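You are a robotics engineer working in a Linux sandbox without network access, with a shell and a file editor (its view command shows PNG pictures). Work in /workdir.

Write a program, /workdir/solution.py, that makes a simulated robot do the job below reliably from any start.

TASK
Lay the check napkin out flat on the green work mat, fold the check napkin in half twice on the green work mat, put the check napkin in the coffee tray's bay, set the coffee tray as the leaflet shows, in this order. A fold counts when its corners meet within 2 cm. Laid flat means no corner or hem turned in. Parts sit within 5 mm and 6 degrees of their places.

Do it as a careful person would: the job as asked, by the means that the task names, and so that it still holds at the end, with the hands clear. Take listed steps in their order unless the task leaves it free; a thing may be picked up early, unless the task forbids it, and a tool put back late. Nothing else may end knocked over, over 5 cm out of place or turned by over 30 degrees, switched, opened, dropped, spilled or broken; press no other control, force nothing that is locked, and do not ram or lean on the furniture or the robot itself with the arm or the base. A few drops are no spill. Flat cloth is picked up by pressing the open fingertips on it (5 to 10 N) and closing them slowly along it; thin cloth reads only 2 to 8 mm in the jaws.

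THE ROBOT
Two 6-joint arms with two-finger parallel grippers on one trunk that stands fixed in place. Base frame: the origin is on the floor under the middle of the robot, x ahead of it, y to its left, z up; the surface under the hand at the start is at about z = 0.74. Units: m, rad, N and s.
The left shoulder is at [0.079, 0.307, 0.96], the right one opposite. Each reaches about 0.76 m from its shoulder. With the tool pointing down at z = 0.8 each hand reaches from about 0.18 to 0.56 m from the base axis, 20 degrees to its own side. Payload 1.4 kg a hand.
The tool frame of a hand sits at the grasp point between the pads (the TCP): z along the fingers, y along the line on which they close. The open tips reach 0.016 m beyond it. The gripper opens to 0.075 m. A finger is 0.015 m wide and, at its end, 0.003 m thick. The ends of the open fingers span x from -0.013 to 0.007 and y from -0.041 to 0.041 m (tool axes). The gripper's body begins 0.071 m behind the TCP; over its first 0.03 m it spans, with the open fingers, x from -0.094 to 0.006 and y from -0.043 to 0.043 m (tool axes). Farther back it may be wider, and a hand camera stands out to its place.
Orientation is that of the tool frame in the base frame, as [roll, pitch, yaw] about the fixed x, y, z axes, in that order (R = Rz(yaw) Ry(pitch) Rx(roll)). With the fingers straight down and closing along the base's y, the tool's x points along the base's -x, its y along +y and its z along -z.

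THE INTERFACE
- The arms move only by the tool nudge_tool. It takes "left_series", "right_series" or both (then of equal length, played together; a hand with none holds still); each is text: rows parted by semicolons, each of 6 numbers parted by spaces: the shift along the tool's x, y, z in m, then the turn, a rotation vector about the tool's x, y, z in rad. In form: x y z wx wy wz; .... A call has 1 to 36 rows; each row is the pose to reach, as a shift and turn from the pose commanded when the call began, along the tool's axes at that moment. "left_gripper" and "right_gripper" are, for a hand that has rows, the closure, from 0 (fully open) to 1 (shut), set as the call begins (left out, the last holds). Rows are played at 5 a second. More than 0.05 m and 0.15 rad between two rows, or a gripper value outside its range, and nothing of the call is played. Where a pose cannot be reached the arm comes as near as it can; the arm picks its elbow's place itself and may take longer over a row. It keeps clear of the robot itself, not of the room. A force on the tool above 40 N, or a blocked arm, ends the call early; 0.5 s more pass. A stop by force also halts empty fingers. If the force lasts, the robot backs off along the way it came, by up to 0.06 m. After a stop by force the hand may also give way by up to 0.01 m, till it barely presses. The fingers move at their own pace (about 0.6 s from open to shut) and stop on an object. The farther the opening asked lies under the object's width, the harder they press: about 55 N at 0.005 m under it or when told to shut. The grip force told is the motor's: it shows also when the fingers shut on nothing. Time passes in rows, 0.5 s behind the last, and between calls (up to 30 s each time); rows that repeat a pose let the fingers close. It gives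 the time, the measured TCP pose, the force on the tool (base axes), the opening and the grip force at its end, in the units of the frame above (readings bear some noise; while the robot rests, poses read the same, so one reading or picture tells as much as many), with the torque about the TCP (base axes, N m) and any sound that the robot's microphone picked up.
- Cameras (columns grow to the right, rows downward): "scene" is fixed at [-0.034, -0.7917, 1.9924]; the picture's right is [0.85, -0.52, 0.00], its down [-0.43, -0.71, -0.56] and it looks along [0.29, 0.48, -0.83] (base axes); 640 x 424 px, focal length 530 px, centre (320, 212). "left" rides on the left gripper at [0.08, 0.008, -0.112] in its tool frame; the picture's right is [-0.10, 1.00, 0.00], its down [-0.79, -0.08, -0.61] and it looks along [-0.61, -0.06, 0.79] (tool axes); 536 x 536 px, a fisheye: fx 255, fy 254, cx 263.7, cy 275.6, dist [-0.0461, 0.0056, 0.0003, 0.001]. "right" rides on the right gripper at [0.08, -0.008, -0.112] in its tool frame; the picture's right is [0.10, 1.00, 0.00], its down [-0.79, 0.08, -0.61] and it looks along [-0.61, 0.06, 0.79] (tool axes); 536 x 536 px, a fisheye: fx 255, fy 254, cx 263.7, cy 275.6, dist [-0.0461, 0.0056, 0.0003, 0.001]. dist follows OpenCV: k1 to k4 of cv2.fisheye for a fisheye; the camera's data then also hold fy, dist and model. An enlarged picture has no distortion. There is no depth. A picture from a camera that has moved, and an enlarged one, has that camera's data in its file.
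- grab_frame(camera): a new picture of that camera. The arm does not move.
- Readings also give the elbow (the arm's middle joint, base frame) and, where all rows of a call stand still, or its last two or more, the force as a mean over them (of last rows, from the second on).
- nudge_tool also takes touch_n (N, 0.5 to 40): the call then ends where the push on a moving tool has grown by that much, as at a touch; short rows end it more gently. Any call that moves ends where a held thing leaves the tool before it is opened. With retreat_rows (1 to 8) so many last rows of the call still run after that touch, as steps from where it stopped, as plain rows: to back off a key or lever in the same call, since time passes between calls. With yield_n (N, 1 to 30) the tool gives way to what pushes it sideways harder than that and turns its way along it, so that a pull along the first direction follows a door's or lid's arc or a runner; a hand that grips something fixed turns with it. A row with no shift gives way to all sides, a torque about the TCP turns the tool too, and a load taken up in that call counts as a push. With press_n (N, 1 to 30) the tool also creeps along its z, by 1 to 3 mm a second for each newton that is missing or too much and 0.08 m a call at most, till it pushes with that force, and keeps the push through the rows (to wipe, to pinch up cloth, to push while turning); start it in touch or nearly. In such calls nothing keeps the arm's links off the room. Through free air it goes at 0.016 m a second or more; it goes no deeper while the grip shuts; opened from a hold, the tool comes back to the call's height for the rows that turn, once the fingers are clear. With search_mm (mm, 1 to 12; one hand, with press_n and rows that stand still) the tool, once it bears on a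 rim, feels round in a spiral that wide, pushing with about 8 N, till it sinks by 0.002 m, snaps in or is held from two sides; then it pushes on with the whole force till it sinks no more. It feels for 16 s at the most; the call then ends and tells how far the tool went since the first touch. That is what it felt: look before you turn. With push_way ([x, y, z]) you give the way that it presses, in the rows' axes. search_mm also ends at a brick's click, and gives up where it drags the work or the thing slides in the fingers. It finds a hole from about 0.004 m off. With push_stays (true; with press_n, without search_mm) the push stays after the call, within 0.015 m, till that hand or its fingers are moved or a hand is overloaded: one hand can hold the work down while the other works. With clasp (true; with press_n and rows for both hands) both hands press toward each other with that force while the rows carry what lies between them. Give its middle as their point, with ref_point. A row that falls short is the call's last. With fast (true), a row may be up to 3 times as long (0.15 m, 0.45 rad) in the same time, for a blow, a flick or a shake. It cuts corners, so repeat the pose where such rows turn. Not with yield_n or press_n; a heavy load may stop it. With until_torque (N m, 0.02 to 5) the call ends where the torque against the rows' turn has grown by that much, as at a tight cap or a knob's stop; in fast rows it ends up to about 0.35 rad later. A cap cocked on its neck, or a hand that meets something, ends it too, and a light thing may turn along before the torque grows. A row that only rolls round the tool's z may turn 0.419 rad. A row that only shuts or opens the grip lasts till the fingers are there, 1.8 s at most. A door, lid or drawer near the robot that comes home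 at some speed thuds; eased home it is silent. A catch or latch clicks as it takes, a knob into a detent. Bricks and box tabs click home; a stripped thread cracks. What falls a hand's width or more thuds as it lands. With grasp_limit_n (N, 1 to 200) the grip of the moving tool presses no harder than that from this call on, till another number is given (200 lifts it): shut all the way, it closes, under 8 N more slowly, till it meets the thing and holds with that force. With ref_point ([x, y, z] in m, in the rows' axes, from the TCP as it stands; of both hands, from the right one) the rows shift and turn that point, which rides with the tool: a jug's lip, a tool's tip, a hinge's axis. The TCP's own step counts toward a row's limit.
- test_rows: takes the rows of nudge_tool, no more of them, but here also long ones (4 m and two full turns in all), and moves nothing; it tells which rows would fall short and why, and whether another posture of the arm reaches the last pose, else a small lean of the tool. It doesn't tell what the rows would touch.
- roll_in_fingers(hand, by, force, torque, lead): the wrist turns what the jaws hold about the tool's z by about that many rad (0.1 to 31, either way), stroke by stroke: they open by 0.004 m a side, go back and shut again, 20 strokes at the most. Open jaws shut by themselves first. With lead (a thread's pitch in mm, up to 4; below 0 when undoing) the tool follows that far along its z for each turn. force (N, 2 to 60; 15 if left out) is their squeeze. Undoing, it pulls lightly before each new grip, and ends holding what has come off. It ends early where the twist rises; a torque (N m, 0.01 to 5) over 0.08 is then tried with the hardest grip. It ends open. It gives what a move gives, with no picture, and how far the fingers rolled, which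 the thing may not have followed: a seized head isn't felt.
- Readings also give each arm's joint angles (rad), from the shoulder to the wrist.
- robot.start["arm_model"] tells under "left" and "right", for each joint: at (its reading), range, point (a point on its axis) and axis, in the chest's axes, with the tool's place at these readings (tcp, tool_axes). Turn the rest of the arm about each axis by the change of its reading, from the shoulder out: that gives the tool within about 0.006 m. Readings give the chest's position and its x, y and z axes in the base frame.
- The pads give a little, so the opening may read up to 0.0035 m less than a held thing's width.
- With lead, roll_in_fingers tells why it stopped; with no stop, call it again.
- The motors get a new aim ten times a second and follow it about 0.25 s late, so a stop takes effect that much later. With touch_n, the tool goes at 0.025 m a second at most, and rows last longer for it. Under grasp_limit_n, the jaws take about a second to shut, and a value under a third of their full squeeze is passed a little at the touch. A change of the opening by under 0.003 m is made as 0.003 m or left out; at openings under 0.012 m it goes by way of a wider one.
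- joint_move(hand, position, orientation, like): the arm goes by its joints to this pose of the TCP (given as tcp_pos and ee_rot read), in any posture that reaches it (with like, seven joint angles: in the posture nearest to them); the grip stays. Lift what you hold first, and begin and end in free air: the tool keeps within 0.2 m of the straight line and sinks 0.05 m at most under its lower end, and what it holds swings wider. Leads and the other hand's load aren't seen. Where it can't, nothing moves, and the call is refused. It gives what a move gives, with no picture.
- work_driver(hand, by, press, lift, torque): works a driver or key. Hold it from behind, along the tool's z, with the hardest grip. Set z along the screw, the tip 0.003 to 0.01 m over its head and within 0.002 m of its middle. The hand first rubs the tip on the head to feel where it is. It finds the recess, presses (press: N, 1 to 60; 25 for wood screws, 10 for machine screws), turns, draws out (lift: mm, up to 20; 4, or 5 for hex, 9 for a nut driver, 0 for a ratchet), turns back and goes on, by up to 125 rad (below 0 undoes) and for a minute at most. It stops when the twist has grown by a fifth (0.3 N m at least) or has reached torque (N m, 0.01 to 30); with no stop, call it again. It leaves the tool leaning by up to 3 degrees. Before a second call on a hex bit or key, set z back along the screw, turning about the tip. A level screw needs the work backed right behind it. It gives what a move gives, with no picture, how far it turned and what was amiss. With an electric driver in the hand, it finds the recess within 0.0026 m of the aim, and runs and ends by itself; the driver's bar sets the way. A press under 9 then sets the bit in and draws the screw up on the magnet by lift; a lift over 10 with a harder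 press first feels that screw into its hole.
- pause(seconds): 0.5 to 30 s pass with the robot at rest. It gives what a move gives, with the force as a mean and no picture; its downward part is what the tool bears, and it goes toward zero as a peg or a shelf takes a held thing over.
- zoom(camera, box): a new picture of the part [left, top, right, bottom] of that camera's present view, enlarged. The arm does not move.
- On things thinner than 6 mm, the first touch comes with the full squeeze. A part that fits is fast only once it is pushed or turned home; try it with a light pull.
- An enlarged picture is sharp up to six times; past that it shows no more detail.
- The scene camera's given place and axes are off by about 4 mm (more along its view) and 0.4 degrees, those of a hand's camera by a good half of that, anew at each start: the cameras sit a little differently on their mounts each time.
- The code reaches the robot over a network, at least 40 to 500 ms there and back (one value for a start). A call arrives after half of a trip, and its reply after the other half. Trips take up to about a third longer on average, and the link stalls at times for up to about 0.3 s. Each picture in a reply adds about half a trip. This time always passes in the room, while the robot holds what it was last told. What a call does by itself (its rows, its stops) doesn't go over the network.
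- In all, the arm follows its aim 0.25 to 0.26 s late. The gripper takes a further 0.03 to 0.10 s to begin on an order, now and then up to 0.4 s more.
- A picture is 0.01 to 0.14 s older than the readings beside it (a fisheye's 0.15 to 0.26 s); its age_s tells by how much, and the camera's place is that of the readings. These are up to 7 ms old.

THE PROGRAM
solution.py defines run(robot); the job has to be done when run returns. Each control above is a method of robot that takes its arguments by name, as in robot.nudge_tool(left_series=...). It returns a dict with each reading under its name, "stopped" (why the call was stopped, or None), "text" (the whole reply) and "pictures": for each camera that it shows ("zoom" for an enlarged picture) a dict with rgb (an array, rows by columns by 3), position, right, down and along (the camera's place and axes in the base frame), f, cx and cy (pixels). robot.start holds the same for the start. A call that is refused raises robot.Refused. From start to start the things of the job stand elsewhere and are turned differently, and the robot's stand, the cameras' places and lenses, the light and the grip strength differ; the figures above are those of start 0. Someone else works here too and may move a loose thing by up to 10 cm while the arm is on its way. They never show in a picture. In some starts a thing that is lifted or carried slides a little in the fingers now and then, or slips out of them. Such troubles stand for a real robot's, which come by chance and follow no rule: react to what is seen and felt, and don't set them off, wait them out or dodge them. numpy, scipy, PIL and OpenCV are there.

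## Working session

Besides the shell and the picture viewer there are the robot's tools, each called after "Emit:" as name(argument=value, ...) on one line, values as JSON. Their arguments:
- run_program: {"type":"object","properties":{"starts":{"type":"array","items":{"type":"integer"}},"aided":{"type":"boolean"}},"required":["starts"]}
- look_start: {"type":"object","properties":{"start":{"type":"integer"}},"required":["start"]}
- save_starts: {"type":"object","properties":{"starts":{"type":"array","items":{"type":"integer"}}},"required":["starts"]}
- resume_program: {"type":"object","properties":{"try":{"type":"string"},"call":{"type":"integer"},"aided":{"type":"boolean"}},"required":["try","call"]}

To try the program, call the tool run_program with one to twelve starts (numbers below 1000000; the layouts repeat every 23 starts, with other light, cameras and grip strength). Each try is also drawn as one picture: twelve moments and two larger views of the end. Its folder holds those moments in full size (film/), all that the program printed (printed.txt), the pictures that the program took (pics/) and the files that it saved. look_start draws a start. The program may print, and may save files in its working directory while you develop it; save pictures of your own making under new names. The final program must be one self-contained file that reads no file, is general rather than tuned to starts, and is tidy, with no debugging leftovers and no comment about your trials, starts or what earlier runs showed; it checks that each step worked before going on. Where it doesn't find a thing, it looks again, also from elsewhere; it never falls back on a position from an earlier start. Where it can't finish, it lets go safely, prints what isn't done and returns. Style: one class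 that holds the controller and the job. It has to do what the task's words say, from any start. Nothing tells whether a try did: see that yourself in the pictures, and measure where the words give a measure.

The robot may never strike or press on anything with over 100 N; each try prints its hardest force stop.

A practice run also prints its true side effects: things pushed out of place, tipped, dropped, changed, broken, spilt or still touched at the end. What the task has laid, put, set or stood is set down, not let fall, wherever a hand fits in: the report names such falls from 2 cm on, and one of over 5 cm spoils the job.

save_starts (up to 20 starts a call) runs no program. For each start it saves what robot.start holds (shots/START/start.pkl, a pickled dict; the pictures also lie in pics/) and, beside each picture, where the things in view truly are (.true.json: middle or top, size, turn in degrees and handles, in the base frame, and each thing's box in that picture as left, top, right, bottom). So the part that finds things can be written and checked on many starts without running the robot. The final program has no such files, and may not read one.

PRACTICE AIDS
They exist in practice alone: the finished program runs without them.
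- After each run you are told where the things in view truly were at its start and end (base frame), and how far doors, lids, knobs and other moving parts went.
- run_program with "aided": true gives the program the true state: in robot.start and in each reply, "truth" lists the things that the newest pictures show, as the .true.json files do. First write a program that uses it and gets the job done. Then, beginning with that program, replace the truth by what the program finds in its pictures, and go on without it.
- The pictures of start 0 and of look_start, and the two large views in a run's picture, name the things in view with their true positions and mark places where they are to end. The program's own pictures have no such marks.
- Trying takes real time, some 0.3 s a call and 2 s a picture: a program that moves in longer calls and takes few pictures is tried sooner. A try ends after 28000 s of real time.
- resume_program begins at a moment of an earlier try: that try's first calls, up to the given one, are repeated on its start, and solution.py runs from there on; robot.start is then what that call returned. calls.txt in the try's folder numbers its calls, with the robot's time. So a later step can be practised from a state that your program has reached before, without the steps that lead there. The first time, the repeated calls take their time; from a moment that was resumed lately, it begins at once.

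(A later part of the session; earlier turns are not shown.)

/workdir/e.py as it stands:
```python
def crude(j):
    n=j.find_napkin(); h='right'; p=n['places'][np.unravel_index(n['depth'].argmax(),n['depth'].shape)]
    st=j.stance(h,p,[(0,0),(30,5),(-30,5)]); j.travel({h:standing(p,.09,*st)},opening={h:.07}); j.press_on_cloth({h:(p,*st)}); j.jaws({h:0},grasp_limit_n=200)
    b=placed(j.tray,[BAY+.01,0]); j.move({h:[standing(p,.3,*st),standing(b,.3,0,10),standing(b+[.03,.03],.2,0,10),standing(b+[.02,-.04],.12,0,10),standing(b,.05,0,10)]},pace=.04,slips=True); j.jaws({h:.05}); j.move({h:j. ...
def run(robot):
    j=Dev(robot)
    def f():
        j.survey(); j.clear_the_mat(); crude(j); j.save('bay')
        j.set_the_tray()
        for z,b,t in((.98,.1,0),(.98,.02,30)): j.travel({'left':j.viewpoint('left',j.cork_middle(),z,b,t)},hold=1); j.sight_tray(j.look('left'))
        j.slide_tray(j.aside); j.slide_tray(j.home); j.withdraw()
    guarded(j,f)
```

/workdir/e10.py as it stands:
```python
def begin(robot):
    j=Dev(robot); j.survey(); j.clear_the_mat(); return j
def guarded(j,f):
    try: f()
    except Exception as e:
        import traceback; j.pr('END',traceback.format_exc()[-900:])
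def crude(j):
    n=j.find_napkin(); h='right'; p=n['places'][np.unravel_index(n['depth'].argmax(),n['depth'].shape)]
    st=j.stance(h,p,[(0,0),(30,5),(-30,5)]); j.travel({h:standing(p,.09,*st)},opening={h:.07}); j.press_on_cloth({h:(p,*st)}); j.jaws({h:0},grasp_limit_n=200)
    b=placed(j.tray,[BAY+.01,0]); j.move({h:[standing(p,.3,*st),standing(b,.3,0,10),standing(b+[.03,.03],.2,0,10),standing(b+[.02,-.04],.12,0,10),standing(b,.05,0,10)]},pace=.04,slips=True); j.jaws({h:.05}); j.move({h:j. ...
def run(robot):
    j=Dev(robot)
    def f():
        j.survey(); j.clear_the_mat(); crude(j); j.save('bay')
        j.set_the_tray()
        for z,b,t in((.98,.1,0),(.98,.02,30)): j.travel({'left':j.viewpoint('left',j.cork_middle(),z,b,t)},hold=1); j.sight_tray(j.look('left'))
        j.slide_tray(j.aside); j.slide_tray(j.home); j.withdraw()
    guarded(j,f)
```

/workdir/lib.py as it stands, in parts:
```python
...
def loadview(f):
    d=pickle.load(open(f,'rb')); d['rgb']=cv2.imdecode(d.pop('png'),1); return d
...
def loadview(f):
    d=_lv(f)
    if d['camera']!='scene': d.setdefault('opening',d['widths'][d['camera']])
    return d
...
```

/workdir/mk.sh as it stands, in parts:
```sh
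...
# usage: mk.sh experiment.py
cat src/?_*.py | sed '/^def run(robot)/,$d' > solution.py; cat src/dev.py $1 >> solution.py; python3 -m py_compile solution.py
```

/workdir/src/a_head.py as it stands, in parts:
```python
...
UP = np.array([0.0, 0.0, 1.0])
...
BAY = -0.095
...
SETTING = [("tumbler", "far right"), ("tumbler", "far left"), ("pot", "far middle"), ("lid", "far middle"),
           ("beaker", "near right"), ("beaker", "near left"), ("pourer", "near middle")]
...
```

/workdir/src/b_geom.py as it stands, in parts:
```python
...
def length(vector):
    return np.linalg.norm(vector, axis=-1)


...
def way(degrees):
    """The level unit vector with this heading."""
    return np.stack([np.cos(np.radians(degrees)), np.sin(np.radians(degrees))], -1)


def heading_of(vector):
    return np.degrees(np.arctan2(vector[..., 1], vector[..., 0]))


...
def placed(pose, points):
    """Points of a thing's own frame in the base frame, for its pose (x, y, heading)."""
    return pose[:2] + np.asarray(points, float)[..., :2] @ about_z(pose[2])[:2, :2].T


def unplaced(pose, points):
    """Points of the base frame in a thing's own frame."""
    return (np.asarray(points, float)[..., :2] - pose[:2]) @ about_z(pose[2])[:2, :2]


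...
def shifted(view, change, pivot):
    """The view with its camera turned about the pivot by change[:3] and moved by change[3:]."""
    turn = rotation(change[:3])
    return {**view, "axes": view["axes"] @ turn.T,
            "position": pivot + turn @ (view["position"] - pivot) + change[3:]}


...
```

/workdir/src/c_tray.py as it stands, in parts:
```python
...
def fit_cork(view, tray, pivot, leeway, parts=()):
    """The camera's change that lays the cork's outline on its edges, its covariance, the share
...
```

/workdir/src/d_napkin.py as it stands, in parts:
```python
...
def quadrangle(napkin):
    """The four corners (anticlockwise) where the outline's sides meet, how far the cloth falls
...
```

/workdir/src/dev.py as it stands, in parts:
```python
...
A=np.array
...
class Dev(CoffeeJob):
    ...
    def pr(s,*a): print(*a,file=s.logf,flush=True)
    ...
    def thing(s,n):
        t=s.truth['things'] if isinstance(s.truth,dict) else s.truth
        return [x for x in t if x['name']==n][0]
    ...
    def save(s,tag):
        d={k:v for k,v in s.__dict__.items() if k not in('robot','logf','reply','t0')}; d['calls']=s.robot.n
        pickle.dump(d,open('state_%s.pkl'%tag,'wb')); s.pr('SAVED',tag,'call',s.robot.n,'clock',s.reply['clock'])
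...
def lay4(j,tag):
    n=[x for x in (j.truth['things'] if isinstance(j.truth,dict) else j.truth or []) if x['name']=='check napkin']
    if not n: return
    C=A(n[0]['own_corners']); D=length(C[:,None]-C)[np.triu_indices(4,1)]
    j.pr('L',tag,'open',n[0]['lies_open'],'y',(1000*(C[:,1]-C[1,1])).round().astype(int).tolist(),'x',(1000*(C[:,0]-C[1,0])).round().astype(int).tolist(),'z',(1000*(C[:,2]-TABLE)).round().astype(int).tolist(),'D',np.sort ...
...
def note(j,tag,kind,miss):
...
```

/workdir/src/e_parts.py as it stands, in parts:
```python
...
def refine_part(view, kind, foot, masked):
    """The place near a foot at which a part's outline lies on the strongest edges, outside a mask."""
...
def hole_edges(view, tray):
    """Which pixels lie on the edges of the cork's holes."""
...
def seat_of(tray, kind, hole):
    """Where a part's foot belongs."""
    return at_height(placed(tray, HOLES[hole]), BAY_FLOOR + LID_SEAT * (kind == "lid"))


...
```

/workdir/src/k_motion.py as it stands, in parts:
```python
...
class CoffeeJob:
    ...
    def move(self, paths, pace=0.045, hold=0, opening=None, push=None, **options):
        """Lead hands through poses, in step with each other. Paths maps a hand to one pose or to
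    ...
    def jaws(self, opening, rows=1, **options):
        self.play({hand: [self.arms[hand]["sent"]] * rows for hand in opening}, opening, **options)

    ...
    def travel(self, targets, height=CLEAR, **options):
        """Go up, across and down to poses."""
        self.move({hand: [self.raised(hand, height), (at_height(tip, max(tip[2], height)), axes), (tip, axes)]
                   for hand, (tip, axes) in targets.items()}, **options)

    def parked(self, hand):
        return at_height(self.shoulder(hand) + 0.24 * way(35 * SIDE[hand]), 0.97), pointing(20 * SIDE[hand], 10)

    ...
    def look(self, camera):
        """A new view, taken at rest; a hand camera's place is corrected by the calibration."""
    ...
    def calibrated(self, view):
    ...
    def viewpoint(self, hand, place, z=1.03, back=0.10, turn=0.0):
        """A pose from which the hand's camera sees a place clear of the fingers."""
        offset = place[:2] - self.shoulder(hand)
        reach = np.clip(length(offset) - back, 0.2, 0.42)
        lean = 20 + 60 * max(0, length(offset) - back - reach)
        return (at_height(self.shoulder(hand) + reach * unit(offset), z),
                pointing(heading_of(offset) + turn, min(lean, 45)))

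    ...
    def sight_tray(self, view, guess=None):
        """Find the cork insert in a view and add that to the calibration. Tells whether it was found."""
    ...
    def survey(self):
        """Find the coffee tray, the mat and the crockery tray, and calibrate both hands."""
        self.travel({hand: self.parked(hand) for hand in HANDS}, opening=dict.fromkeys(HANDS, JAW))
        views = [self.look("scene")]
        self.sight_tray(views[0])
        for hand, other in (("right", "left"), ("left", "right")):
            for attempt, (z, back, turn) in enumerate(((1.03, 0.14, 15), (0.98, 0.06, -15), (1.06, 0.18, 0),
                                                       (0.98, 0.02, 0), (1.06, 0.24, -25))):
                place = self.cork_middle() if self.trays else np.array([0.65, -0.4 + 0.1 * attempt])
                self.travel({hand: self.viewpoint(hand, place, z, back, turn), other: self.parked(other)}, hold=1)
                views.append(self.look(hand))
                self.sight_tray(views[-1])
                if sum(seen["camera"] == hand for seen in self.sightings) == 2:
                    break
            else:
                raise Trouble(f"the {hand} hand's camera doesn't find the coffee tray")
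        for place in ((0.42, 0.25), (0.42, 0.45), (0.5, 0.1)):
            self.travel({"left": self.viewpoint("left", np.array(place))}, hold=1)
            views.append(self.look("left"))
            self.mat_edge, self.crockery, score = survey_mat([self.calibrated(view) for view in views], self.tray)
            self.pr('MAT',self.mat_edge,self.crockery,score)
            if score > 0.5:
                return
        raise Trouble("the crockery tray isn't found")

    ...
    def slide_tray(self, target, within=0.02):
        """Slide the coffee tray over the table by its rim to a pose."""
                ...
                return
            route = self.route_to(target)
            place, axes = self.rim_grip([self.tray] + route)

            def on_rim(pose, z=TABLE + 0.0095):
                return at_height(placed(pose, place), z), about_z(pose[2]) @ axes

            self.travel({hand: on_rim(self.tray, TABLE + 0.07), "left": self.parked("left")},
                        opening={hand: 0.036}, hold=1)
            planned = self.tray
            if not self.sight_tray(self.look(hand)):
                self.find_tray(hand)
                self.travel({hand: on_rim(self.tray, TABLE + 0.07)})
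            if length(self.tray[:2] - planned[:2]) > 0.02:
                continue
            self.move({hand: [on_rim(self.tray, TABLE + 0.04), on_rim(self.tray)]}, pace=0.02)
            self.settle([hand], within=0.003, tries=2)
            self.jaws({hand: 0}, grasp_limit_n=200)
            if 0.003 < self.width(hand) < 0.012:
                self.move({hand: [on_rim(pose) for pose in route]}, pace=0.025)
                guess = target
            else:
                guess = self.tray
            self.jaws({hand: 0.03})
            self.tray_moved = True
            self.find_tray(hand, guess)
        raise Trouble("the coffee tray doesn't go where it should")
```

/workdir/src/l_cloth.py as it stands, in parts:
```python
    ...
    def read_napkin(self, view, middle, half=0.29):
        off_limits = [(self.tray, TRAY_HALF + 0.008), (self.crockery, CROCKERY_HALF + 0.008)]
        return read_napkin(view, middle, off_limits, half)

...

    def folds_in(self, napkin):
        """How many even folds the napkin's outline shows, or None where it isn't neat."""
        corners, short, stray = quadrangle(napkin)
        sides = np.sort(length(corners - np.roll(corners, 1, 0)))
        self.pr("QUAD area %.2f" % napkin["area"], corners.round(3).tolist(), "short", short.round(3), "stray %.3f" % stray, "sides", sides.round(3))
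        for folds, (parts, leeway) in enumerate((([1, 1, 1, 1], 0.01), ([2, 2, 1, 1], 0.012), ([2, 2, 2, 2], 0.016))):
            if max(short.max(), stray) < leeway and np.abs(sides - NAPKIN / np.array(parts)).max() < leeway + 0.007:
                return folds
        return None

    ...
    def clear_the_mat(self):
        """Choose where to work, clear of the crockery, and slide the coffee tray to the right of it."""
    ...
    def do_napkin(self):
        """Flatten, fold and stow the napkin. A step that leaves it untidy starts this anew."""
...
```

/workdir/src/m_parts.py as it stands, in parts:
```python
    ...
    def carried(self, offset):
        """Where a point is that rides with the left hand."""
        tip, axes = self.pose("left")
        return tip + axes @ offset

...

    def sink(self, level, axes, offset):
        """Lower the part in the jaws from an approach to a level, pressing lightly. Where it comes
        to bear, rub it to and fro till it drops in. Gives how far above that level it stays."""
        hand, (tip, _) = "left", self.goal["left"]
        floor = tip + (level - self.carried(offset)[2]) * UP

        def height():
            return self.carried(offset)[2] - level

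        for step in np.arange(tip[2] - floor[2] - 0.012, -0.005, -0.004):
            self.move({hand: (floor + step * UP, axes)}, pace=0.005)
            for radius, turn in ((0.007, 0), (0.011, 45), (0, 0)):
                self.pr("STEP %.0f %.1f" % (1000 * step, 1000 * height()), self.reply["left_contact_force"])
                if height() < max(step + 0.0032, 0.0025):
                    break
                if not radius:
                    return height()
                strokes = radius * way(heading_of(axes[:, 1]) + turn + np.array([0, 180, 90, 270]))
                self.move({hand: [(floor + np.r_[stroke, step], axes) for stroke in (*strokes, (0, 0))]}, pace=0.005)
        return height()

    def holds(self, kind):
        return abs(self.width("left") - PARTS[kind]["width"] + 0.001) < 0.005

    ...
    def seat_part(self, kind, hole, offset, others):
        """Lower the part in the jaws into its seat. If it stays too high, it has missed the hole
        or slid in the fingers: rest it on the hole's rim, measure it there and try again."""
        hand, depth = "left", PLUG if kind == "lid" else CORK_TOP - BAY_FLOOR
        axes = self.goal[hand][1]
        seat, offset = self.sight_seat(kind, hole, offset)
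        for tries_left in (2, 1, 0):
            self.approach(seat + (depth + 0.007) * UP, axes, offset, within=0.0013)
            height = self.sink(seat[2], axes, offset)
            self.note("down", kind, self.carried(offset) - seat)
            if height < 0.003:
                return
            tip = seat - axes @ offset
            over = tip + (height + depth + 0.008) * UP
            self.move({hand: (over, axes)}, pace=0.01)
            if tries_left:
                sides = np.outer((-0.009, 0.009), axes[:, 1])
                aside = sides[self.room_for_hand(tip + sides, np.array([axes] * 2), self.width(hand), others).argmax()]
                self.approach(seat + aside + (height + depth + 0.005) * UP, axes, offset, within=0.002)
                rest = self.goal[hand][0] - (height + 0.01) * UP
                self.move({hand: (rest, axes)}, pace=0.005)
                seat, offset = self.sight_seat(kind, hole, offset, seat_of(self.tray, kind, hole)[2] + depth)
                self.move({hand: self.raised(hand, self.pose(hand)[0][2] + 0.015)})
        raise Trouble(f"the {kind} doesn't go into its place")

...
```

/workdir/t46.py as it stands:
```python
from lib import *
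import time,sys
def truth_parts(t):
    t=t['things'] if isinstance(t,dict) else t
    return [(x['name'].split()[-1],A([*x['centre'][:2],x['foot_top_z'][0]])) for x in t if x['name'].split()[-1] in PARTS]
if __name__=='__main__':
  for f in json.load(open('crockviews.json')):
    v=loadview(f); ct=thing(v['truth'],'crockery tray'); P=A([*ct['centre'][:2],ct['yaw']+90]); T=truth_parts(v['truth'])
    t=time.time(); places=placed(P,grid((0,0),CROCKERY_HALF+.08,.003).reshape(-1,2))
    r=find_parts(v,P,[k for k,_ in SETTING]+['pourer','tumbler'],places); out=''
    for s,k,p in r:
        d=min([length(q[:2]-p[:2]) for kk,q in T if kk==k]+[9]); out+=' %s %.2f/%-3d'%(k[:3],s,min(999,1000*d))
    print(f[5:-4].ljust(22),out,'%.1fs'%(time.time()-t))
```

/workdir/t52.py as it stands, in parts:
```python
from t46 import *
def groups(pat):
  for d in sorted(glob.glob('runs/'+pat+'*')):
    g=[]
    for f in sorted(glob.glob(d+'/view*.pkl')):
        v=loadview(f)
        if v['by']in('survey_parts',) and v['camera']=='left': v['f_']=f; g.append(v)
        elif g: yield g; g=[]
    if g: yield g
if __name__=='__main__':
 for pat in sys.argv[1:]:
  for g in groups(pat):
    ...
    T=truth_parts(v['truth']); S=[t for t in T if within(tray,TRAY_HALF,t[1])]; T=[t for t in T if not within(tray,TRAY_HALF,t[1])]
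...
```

```bash
cd /workdir; python3 pl.py 096 | cut -c1-260
```

```text
== runs/096_start10

tum L30 h16>-12 r14,14 c0.97(4,6) a1 err(-1,-2,-1) 8:9 4:4 0:2 -4:2 -4:-0 |a4 z-0 T(0,-1,0)t1 SET(0,-1,0)t0
tum L45 h26>-18 r14,14 c0.86(7,4) a1 err(-2,-1,0) 6:10 6:10 6:10 |a4 z10 T(-3,-3,12)t1 T(2,6,12) R(-0,6) 4:5 0:1 -4:0 |a8 z0 T(0,-1,0)t1 SET(-1,-0,0)t0
pot L20 h21>-14 r14,14 c0.65(3,4) a1 err(-2,-2,-1) 8:8 4:4 0:-0 -4:0 |a3 z0 T(-2,-1,0)t1 SET(-2,-1,0)t0
lid L5 h14>-14 r14,14 c0.88(4,2) a1 err(-4,-3,-2) -1:8 -1:8 -1:8 |a2 z8 T(-4,-2,6)t1 T(-8,-11,7) R(-4,-9) 1:5 1:5 1:-0 -3:-2 |a3 z-2 T(-2,-2,0)t1 SET(-2,-1,0)t0
bea L20 h10>-22 r14,14 c0.98(1,2) a1 err(1,-4,-1) 5:8 1:6 1:0 -3:-0 |a4 z-0 T(-0,0,0)t1 SET(-0,0,0)t0
bea L0 h26>-31 r14,14 c0.84(0,3) a1 err(-1,-3,-1) 7:8 3:7 3:2 -1:0 |a2 z0 T(-1,-0,0)t1 SET(-1,-0,0)t0
pou L25 h8>-16 r14,14 c0.74(2,3) a2 err(1,-2,-0) 6:8 2:6 2:1 -2:-1 |a4 z-1 T(-1,-1,0)t1 SET(-1,0,0)t0
== runs/096_start26

tum L10 h-2>-19 r14,14 c0.84(-0,4) a1 err(-1,-2,-1) 7:7 3:4 -1:-0 -5:-1 |a2 z-1 T(-2,-1,0)t1 SET(-2,-1,0)t0
tum L0 h20>-40 r14,14 c0.84(-2,1) a1 err(-1,-2,0) 7:6 3:3 -1:-0 |a2 z-0 T(-2,-2,0)t1 SET(-2,-1,0)t0
pot L20 h21>-13 r14,14 c0.82(-1,2) a1 err(-1,-1,-2) 7:7 3:7 3:2 -1:1 |a3 z1 T(-0,-1,0)t1 SET(-0,-1,0)t0
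lid L5 h4>-23 r14,14 c0.92(2,4) a1 err(-3,0,-2) 0:6 0:6 0:3 -4:1 |a2 z1 T(1,-1,0)t1 SET(-0,0,0)t0
bea L0 h25>-30 r14,14 FAILED the beaker has moved
bea L0 h-16>-30 r14,14 c0.54(1,4) a1 err(-2,0,-2) 7:8 3:3 -1:0 -5:0 |a2 z0 T(-1,0,0)t1 SET(-1,0,0)t0
bea L5 h-4>-45 r14,14 c0.83(0,4) a1 err(-2,-2,-2) 8:8 4:3 0:2 -4:1 |a2 z1 T(-1,-1,0)t2 SET(-1,-0,0)t0
pou L0 h8>-77 r14,14 c0.91(-0,2) a1 err(-1,-2,0) 6:7 2:3 -2:-0 |a2 z-0 T(-1,-1,0)t1 SET(-1,-1,0)t0
== runs/096_start29

tum L30 h-9>-32 r14,14 c0.85(-0,4) a1 err(4,-2,-1) 8:7 4:2 0:0 -4:-0 |a4 z-0 T(2,-2,0)t1 SET(2,-1,0)t0
tum L5 h-2>-44 r14,14 c0.69(0,1) a1 err(2,-1,-1) 8:8 4:4 0:3 -4:3 -4:4 -4:3 |a2 z3 T(2,-1,3)t0 T(-5,-7,12) R(-5,-6) 8:8 4:4 0:3 -4:3 -4:4 -4:4 |a4 z4 T(1,-1,3)t0 T(6,5,12) R(4,5) 9:8 5:4 1:1 -3:0 |a4 z0 T(2,1,0)t0 SET(2,1,0)t0
pot L0 h-4>-87 r14,13 FAILED the pot has moved
pot L0 h37>-87 r14,13 c0.76(2,1) a1 err(2,-2,1) 9:7 5:4 1:-1 -3:-1 |a2 z-1 T(-0,-1,0)t1 SET(-0,-1,0)t0
lid L0 h-41>-37 r14,14 c0.90(2,-4) a1 err(-2,0,-1) -1:7 -1:7 -1:2 -5:1 |a1 z1 T(-0,0,0)t0 SET(-0,0,0)t0
bea L20 h-7>-40 r14,14 c0.99(-1,1) a2 err(1,-3,-2) 9:10 5:4 1:2 -3:2 |a2 z2 T(1,-2,0)t2 SET(-0,-1,0)t0
bea L5 h-5>-53 r14,14 c0.77(1,2) a1 err(1,-3,-2) 7:8 3:5 -1:1 -5:0 |a4 z0 T(-0,-0,0)t1 SET(-0,-0,0)t0
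pou L10 h-12>-16 r14,14 c0.92(1,1) a1 err(3,-3,0) 8:7 4:4 0:0 -4:-0 |a2 z-0 T(0,-1,0)t1 SET(0,-1,0)t0
== runs/096_start35

tum L0 h18>-18 r14,14 FAILED the tumbler has moved
tum L10 h-15>-18 r14,14 c0.84(0,4) a1 err(3,1,-14) 8:19 8:19 8:20 |a4 z20 T(2,1,6)t8 T(-0,-8,9) R(1,-8) 8:9 4:9 4:10 4:4 0:2 -4:2 |a4 z2 T(-2,0,-1)t7 SET(1,-1,0)t0
tum L15 h27>-59 r14,14 c0.86(-0,3) a1 err(2,1,-0) 7:7 3:3 -1:-1 -5:-1 |a3 z-1 T(1,1,0)t1 SET(1,1,0)t0
pot L20 h24>-12 r14,14 c0.73(0,4) a2 err(0,1,1) 7:7 3:3 -1:-0 -5:-1 |a4 z-1 T(2,0,0)t1 SET(1,0,0)t0
lid L0 h-50>-22 r14,14 c0.90(2,-0) a2 TROUBLE stopped in row 6 (left hand): the held thing left th FAILED stopped in row 6 (left hand): the held thing left the
lid L0 h-50>-22 r14,14 c0.90(1,-0) a2 err(-3,1,0) 0:6 0:5 0:1 -4:-1 |a3 z-1 T(-0,1,0)t2 SET(-1,1,0)t0
bea L0 h51>-30 r14,14 c0.89(0,3) a2 err(-1,1,0) 7:7 3:3 -1:-1 |a3 z-1 T(-1,0,0)t1 SET(-0,0,0)t0
bea L10 h7>-55 r14,14 c0.98(-0,3) a2 err(1,-1,-1) 7:8 3:4 -1:0 -5:-0 |a2 z-0 T(1,-0,0)t1 SET(1,-0,0)t0
pou L0 h6>4 r14,14 c0.94(-0,2) a2 err(0,-0,0) 7:6 3:4 -1:-0 -5:-0 |a2 z-0 T(0,-1,0)t1 SET(0,0,0)t0
== runs/096_start47

tum L15 h12>-17 r14,14 c0.99(1,3) a1 err(1,-1,0) 5:6 1:2 -3:2 |a4 z2 T(-0,-1,3)t1 SET(-0,1,-1)t4
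tum L30 h11>-26 r14,14 c0.97(2,3) a2 err(0,-1,1) 7:7 3:3 -1:-1 |a3 z-1 T(-0,-0,0)t1 SET(-0,-0,0)t0
pot L0 h17>-91 r14,13 c0.74(2,2) a1 err(-1,1,1) 7:7 3:3 -1:-1 -5:-2 |a2 z-2 T(-1,0,0)t1 SET(-1,0,0)t0
lid L5 h8>-21 r14,14 c0.94(6,2) a1 err(-4,-1,-1) 1:7 1:0 -3:0 |a2 z0 T(-2,-1,0)t0 SET(-1,-1,0)t0
bea L10 h22>-28 r14,14 c0.89(3,1) a2 err(-1,-1,-1) 8:8 4:6 0:6 0:6 0:1 -4:0 |a2 z0 T(-0,-1,0)t1 SET(-0,-1,0)t0
bea L10 h4>-39 r14,14 c0.96(4,1) a1 err(-2,-1,-0) 6:8 2:6 2:2 -2:-0 |a2 z-0 T(-1,1,0)t1 SET(-0,1,0)t0
pou L10 h2>-13 r14,14 c0.96(1,2) a1 err(2,-2,2) 7:7 3:2 -1:-1 -5:-3 |a3 z-3 T(0,-1,0)t1 SET(0,-1,0)t0
```

```bash
cd /workdir; cat > t58.py <<'E'
from t52 import *
for pat in sys.argv[1:]:
 for d in sorted(glob.glob('runs/'+pat+'*')):
  out=''; n=0
  for f in sorted(glob.glob(d+'/view*.pkl')):
    v=loadview(f)
    if v['by']!='set_part': continue
    k=thing(v['truth'],'coffee tray'); tray=A([*k['centre'][:2],k['yaw']+90]); n+=1
    S=[(kk,seat_of(tray,kk,h)) for kk,h in SETTING[:n]]; tip=v['hand'][0]
    ch,_,share,miss=fit_cork(v,tray,tip,A([0.012, 0.012, 0.03, 0.008, 0.008, 0.004]),S); w=shifted(v,ch,tip)
    kind,seat=S[-1]; p=refine_part(w,kind,seat,hole_edges(w,tray))
    x=min([x for x in v['truth'] if x['name'].endswith(kind)] if isinstance(v['truth'],list) else [x for x in v['truth']['things'] if x['name'].endswith(kind)],key=lambda x:length(A(x['centre'][:2])-seat[:2]))
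    out+=' %s (%.1f,%.1f)t%d'%(kind[:3],*(1000*(p-seat))[:2],x['tilt'])
  print(d[5:],out)
E
python3 t58.py 095 096
```

```text
095_start10  tum (3.4,-0.4)t0 tum (-4.4,2.0)t0 pot (4.4,0.4)t7 lid (3.0,0.0)t0 bea (-0.6,0.6)t0 bea (-0.4,-0.6)t0 pou (-2.0,-1.6)t0
095_start26  tum (2.0,0.6)t0 tum (1.6,-0.4)t0 pot (1.0,2.0)t0 lid (1.4,-3.4)t0 bea (0.6,0.4)t0 bea (-0.4,0.2)t0 pou (2.0,-1.0)t0
095_start29  tum (2.8,0.6)t0
095_start35  tum (3.0,1.4)t0 tum (1.4,-2.2)t0 pot (0.4,-0.8)t7 lid (-1.0,0.0)t0 bea (0.6,1.0)t0 bea (-1.4,1.0)t0
095_start44  tum (1.4,0.6)t0 tum (3.0,0.0)t0 pot (-2.4,1.4)t0 lid (0.8,1.0)t0 bea (1.0,-0.4)t0 bea (0.0,0.0)t0 pou (-0.2,-0.6)t0
096_start10  tum (3.6,0.0)t0 tum (-1.8,1.0)t0 pot (-0.4,0.0)t0 lid (-0.6,0.4)t0 bea (1.4,0.0)t0 bea (0.0,-0.6)t0 pou (-0.6,-2.0)t0
096_start26  tum (1.0,0.6)t0 tum (2.2,0.2)t0 pot (1.0,0.4)t0 lid (0.2,1.2)t0 bea (0.4,0.8)t0 bea (-0.4,1.4)t0 pou (-0.6,-4.4)t0
096_start29  tum (2.2,-0.6)t0 tum (3.4,0.2)t0 pot (-1.0,1.0)t0 lid (0.6,-1.0)t0 bea (0.0,0.4)t0 bea (-1.0,0.4)t0 pou (-0.6,-1.6)t0
096_start35  tum (2.4,0.6)t0 tum (3.0,-1.8)t0 pot (-2.4,1.6)t0 lid (-1.0,1.2)t0 bea (0.0,1.0)t0 bea (0.6,1.0)t0 pou (-0.6,-1.6)t0
096_start47  tum (3.0,2.0)t4 tum (-1.0,1.8)t0 pot (-0.4,-0.4)t0 lid (-2.4,1.0)t0 bea (0.4,-0.4)t0 bea (-0.4,1.6)t0 pou (1.4,-1.6)t0
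```

```bash
cd /workdir; python3 - <<'E'
p='src/m_parts.py'; s=open(p).read()
a=s.index('    def sink('); b=s.index('    def holds(')
s=s[:a]+'''    def sink(self, level, depth, axes, offset):
        """Lower the part in the jaws from an approach into a hole, pressing lightly. Where it comes
        to bear, rub it to and fro till it drops in. Gives how far above the hole's floor it stays."""
        hand = "left"
        floor = self.goal[hand][0] + (level - self.carried(offset)[2]) * UP
        for step in np.arange(depth - 0.005, -0.006, -0.004):
            self.move({hand: (floor + step * UP, axes)}, pace=0.005)
            for radius, turn, leeway in ((0.007, 0, 0.001), (0.011, 45, 0.003), (0, 0, 0.003)):
                height = self.carried(offset)[2] - level
                self.pr("STEP %.0f %.1f" % (1000 * step, 1000 * height), self.reply["left_contact_force"])
                if height < max(step + 0.0032, leeway):
                    break
                if not radius:
                    return height
                strokes = radius * way(heading_of(axes[:, 1]) + turn + np.array([0, 180, 90, 270]))
                self.move({hand: [(floor + np.r_[stroke, step], axes) for stroke in (*strokes, (0, 0))]}, pace=0.005)
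        return height

'''+s[b:]
s=s.replace('self.sink(seat[2], axes, offset)','self.sink(seat[2], depth, axes, offset)')
s=s.replace('''        self.look(hand)
        self.note("set", kind, np.zeros(3))''','''        self.snap_set(kind)''')
open(p,'w').write(s)
p='src/dev.py'; s=open(p).read()
s+='''def snap_set(j,kind):
    if j.truth: j.look('left'); j.note('set',kind,np.zeros(3))
Dev.snap_set=snap_set
'''
open(p,'w').write(s)

p='src/k_motion.py'; s=open(p).read()
s=s.replace('opening={hand: 0.036}, hold=1)','opening={hand: 0.028}, hold=1)').replace('self.jaws({hand: 0.03})\n            self.tray_moved','self.jaws({hand: 0.022})\n            self.tray_moved')
open(p,'w').write(s)

p='src/l_cloth.py'; s=open(p).read()
s=s.replace('''    def folds_in(self, napkin):''','''    def napkin_in_bay(self):
        """What a view from above shows of the napkin in and round the bay, or None."""
        bay = placed(self.tray, [BAY, 0])
        self.travel({"right": self.viewpoint("right", bay, 1.02), "left": self.parked("left")}, hold=1)
        view = self.look("right")
        self.sight_tray(view)
        return read_napkin(self.calibrated(view), bay, [], 0.22)

    def folds_in(self, napkin):''')
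open(p,'w').write(s)
E
cat > e_cloth.py <<'E'
def baylook(j,tag):
    n=j.napkin_in_bay(); j.lay4(tag)
    if n:
        f=j.folds_in(n); j.pr('L bay folds',f,(1000*(unplaced(j.tray,quadrangle(n)[0])-[BAY,0])).round().astype(int).tolist())
        im=cv2.resize(np.ascontiguousarray(n['rgb'][::-1,::-1,::-1]).astype(np.uint8),None,fx=2,fy=2); cv2.imwrite('top%03d.png'%j.nv,im)
def run(robot):
    j=Dev(robot); j.P={'steps':10}
    def f():
        j.survey(); j.clear_the_mat(); j.do_napkin(); baylook(j,'bay'); j.save('bay')
        j.slide_tray(j.beside); baylook(j,'beside')
    guarded(j,f)
E
cp e_cloth.py e.py; cat ex.py e.py > e10.py; ./mk.sh e10.py
```

```text
(no output)
```

Emit:
run_program(starts=[31,32,34,36,38], aided=true)

```text
start 31: the program ran to its end; ended at 506 s after 307 calls; force stops 0; side effects: none; picture: runs/097_start31/film.png
truly, at the start (base frame, m): check napkin middle [0.481, 0.085, 0.763], its own corners [[0.52, 0.213, 0.743], [0.489, 0.096, 0.74], [0.372, -0.01, 0.741], [0.527, 0.076, 0.751]], 20% lying open; coffee tray's bay top [0.524, -0.193, 0.746], turned -86.0 degrees; coffee tray middle [0.619, -0.186, 0.75], turned -86.0 degrees; blue coffee beaker middle [0.33, 0.41, 0.771], turned -82.0 degrees; blue coffee beaker middle [0.426, 0.339, 0.771], turned -82.0 degrees; cream pourer middle [0.51, 0.351, 0.778], turned -82.0 degrees; small tumbler middle [0.498, 0.435, 0.782], turned -82.0 degrees; small tumbler middle [0.594, 0.364, 0.782], turned -82.0 degrees; yellow sugar pot middle [0.414, 0.423, 0.77], turned -82.0 degrees; sugar pot lid middle [0.342, 0.326, 0.759], turned -82.0 degrees; crockery tray middle [0.462, 0.387, 0.746], turned -82.0 degrees
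truly, at the end (base frame, m): check napkin middle [0.459, 0.009, 0.744], its own corners [[0.346, 0.089, 0.741], [0.554, 0.104, 0.741], [0.638, -0.132, 0.744], [0.325, -0.125, 0.741]], 76% lying open; green work mat top [0.52, 0.1, 0.74], turned 0.0 degrees; coffee tray's bay top [0.404, -0.444, 0.746], turned -87.0 degrees; coffee tray middle [0.499, -0.439, 0.75], turned -87.0 degrees; blue coffee beaker middle [0.33, 0.41, 0.771], turned -82.0 degrees; blue coffee beaker middle [0.426, 0.339, 0.771], turned -82.0 degrees; cream pourer middle [0.51, 0.351, 0.778], turned -82.0 degrees; small tumbler middle [0.498, 0.435, 0.782], turned -82.0 degrees; small tumbler middle [0.594, 0.364, 0.782], turned -82.0 degrees; yellow sugar pot middle [0.414, 0.423, 0.77], turned -82.0 degrees; sugar pot lid middle [0.342, 0.326, 0.759], turned -82.0 degrees; coffee tray leaflet middle [0.87, 0.253, 0.873], turned -94.0 degrees; crockery tray middle [0.462, 0.387, 0.746], turned -82.0 degrees; pasta tree leaflet middle [0.961, -0.19, 0.873], turned 90.0 degrees

start 32: the program ran to its end; ended at 529 s after 320 calls; force stops 0; side effects: none; picture: runs/097_start32/film.png
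truly, at the start (base frame, m): check napkin middle [0.48, 0.036, 0.765], its own corners [[0.516, 0.164, 0.743], [0.489, 0.046, 0.74], [0.371, -0.043, 0.748], [0.525, 0.027, 0.747]], 21% lying open; green work mat top [0.52, 0.05, 0.74], turned 0.0 degrees; coffee tray's bay top [0.446, -0.169, 0.746], turned -106.0 degrees; coffee tray middle [0.537, -0.196, 0.75], turned -106.0 degrees; blue coffee beaker middle [0.365, 0.445, 0.771], turned -99.0 degrees; blue coffee beaker middle [0.435, 0.348, 0.771], turned -99.0 degrees; cream pourer middle [0.519, 0.334, 0.778], turned -99.0 degrees; small tumbler middle [0.533, 0.418, 0.782], turned -99.0 degrees; small tumbler middle [0.603, 0.32, 0.782], turned -99.0 degrees; yellow sugar pot middle [0.449, 0.432, 0.77], turned -99.0 degrees; sugar pot lid middle [0.351, 0.362, 0.759], turned -99.0 degrees; crockery tray middle [0.484, 0.383, 0.746], turned -99.0 degrees
truly, at the end (base frame, m): check napkin middle [0.447, 0.023, 0.745], its own corners [[0.305, 0.181, 0.741], [0.573, 0.096, 0.741], [0.606, -0.135, 0.745], [0.283, -0.119, 0.741]], 78% lying open; green work mat top [0.52, 0.05, 0.74], turned 0.0 degrees; coffee tray's bay top [0.405, -0.447, 0.746], turned -89.0 degrees; coffee tray middle [0.5, -0.445, 0.75], turned -89.0 degrees; blue coffee beaker middle [0.365, 0.445, 0.771], turned -99.0 degrees; blue coffee beaker middle [0.435, 0.348, 0.771], turned -99.0 degrees; cream pourer middle [0.519, 0.334, 0.778], turned -99.0 degrees; small tumbler middle [0.533, 0.418, 0.782], turned -99.0 degrees; small tumbler middle [0.603, 0.32, 0.782], turned -99.0 degrees; yellow sugar pot middle [0.449, 0.432, 0.77], turned -99.0 degrees; sugar pot lid middle [0.351, 0.362, 0.759], turned -99.0 degrees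; coffee tray leaflet middle [0.85, 0.224, 0.873], turned -92.0 degrees; crockery tray middle [0.484, 0.383, 0.746], turned -99.0 degrees; pasta tree leaflet middle [0.961, -0.24, 0.873], turned 90.0 degrees

start 34: the program ran to its end; ended at 527 s after 310 calls; force stops 0; side effects: none; picture: runs/097_start34/film.png
truly, at the start (base frame, m): check napkin middle [0.481, 0.135, 0.763], its own corners [[0.52, 0.263, 0.743], [0.489, 0.146, 0.74], [0.372, 0.04, 0.741], [0.527, 0.126, 0.751]], 20% lying open; coffee tray's bay top [0.445, -0.223, 0.746], turned -86.0 degrees; coffee tray middle [0.539, -0.217, 0.75], turned -86.0 degrees; blue coffee beaker middle [0.324, 0.537, 0.771], turned -85.0 degrees; blue coffee beaker middle [0.417, 0.46, 0.771], turned -85.0 degrees; cream pourer middle [0.501, 0.468, 0.778], turned -85.0 degrees; small tumbler middle [0.494, 0.552, 0.782], turned -85.0 degrees; small tumbler middle [0.586, 0.475, 0.782], turned -85.0 degrees; yellow sugar pot middle [0.409, 0.544, 0.77], turned -85.0 degrees; sugar pot lid middle [0.332, 0.452, 0.759], turned -85.0 degrees; crockery tray middle [0.455, 0.506, 0.746], turned -85.0 degrees
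truly, at the end (base frame, m): check napkin middle [0.378, -0.064, 0.742], its own corners [[0.456, 0.103, 0.745], [0.456, 0.099, 0.751], [0.453, -0.231, 0.749], [0.452, -0.23, 0.741]], 50% lying open; green work mat top [0.52, 0.15, 0.74], turned 0.0 degrees; coffee tray's bay top [0.402, -0.446, 0.746], turned -89.0 degrees; coffee tray middle [0.497, -0.444, 0.75], turned -89.0 degrees; blue coffee beaker middle [0.324, 0.537, 0.771], turned -85.0 degrees; blue coffee beaker middle [0.417, 0.46, 0.771], turned -85.0 degrees; cream pourer middle [0.501, 0.468, 0.778], turned -85.0 degrees; small tumbler middle [0.494, 0.552, 0.782], turned -85.0 degrees; small tumbler middle [0.586, 0.475, 0.782], turned -85.0 degrees; yellow sugar pot middle [0.409, 0.544, 0.77], turned -85.0 degrees; sugar pot lid middle [0.332, 0.452, 0.759], turned -85.0 degrees

start 36: the program ran to its end; ended at 304 s after 169 calls; force stops 0; side effects: none; picture: runs/097_start36/film.png
truly, at the start (base frame, m): check napkin middle [0.481, 0.085, 0.763], its own corners [[0.52, 0.213, 0.743], [0.489, 0.096, 0.74], [0.372, -0.01, 0.741], [0.527, 0.076, 0.751]], 20% lying open; coffee tray's bay top [0.503, -0.204, 0.746], turned -75.0 degrees; coffee tray middle [0.595, -0.18, 0.75], turned -75.0 degrees; blue coffee beaker middle [0.335, 0.416, 0.771], turned -77.0 degrees; blue coffee beaker middle [0.437, 0.352, 0.771], turned -77.0 degrees; cream pourer middle [0.52, 0.37, 0.778], turned -77.0 degrees; small tumbler middle [0.501, 0.453, 0.782], turned -77.0 degrees; small tumbler middle [0.603, 0.389, 0.782], turned -77.0 degrees; yellow sugar pot middle [0.418, 0.435, 0.77], turned -77.0 degrees; sugar pot lid middle [0.354, 0.333, 0.759], turned -77.0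 degrees; crockery tray middle [0.469, 0.402, 0.746], turned -77.0 degrees
truly, at the end (base frame, m): check napkin middle [0.381, -0.059, 0.751], its own corners [[0.469, -0.123, 0.748], [0.466, -0.125, 0.748], [0.47, -0.133, 0.747], [0.456, -0.134, 0.747]], 24% lying open; green work mat top [0.52, 0.1, 0.74], turned 0.0 degrees; coffee tray's bay top [0.394, -0.062, 0.746], turned 0.0 degrees; coffee tray middle [0.393, 0.033, 0.75], turned 0.0 degrees; blue coffee beaker middle [0.335, 0.416, 0.771], turned -77.0 degrees; blue coffee beaker middle [0.437, 0.352, 0.771], turned -77.0 degrees; cream pourer middle [0.52, 0.37, 0.778], turned -77.0 degrees; small tumbler middle [0.501, 0.453, 0.782], turned -77.0 degrees; small tumbler middle [0.603, 0.389, 0.782], turned -77.0 degrees; yellow sugar pot middle [0.418, 0.435, 0.77], turned -77.0 degrees; sugar pot lid middle [0.354, 0.333, 0.759], turned -77.0 degrees; crockery tray middle [0.469, 0.402, 0.746], turned -77.0 degrees

start 38: the program ran to its end; ended at 443 s after 272 calls; force stops 0; side effects: ct napkin on the floor; picture: runs/097_start38/film.png
truly, at the start (base frame, m): check napkin middle [0.48, 0.036, 0.766], its own corners [[0.518, 0.162, 0.743], [0.489, 0.046, 0.74], [0.376, -0.054, 0.741], [0.523, 0.02, 0.746]], 20% lying open; coffee tray's bay top [0.532, -0.157, 0.746], turned -91.0 degrees; coffee tray middle [0.627, -0.158, 0.75], turned -91.0 degrees; blue coffee beaker middle [0.339, 0.444, 0.771], turned -90.0 degrees; blue coffee beaker middle [0.423, 0.359, 0.771], turned -90.0 degrees; cream pourer middle [0.508, 0.358, 0.778], turned -90.0 degrees; small tumbler middle [0.509, 0.443, 0.782], turned -90.0 degrees; small tumbler middle [0.593,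 0.357, 0.782], turned -90.0 degrees; yellow sugar pot middle [0.424, 0.444, 0.77], turned -90.0 degrees; sugar pot lid middle [0.338, 0.359, 0.759], turned -90.0 degrees; crockery tray middle [0.466, 0.401, 0.746], turned -90.0 degrees
truly, at the end (base frame, m): check napkin middle [0.285, -0.049, 0.016], its own corners [[0.246, 0.031, 0.046], [0.3, 0.118, 0.001], [0.348, -0.128, 0.001], [0.248, -0.201, 0.001]], 29% lying open; green work mat top [0.52, 0.05, 0.74], turned 0.0 degrees; coffee tray's bay top [0.404, -0.443, 0.746], turned -88.0 degrees; coffee tray middle [0.499, -0.44, 0.75], turned -88.0 degrees; blue coffee beaker middle [0.339, 0.444, 0.771], turned -90.0 degrees; blue coffee beaker middle [0.423, 0.359, 0.771], turned -90.0 degrees; cream pourer middle [0.508, 0.358, 0.778], turned -90.0 degrees; small tumbler middle [0.509, 0.443, 0.782], turned -90.0 degrees; small tumbler middle [0.593, 0.357, 0.782], turned -90.0 degrees; yellow sugar pot middle [0.424, 0.444, 0.77], turned -90.0 degrees; sugar pot lid middle [0.338, 0.359, 0.759], turned -90.0 degrees; crockery tray middle [0.466, 0.401, 0.746], turned -90.0 degrees
```

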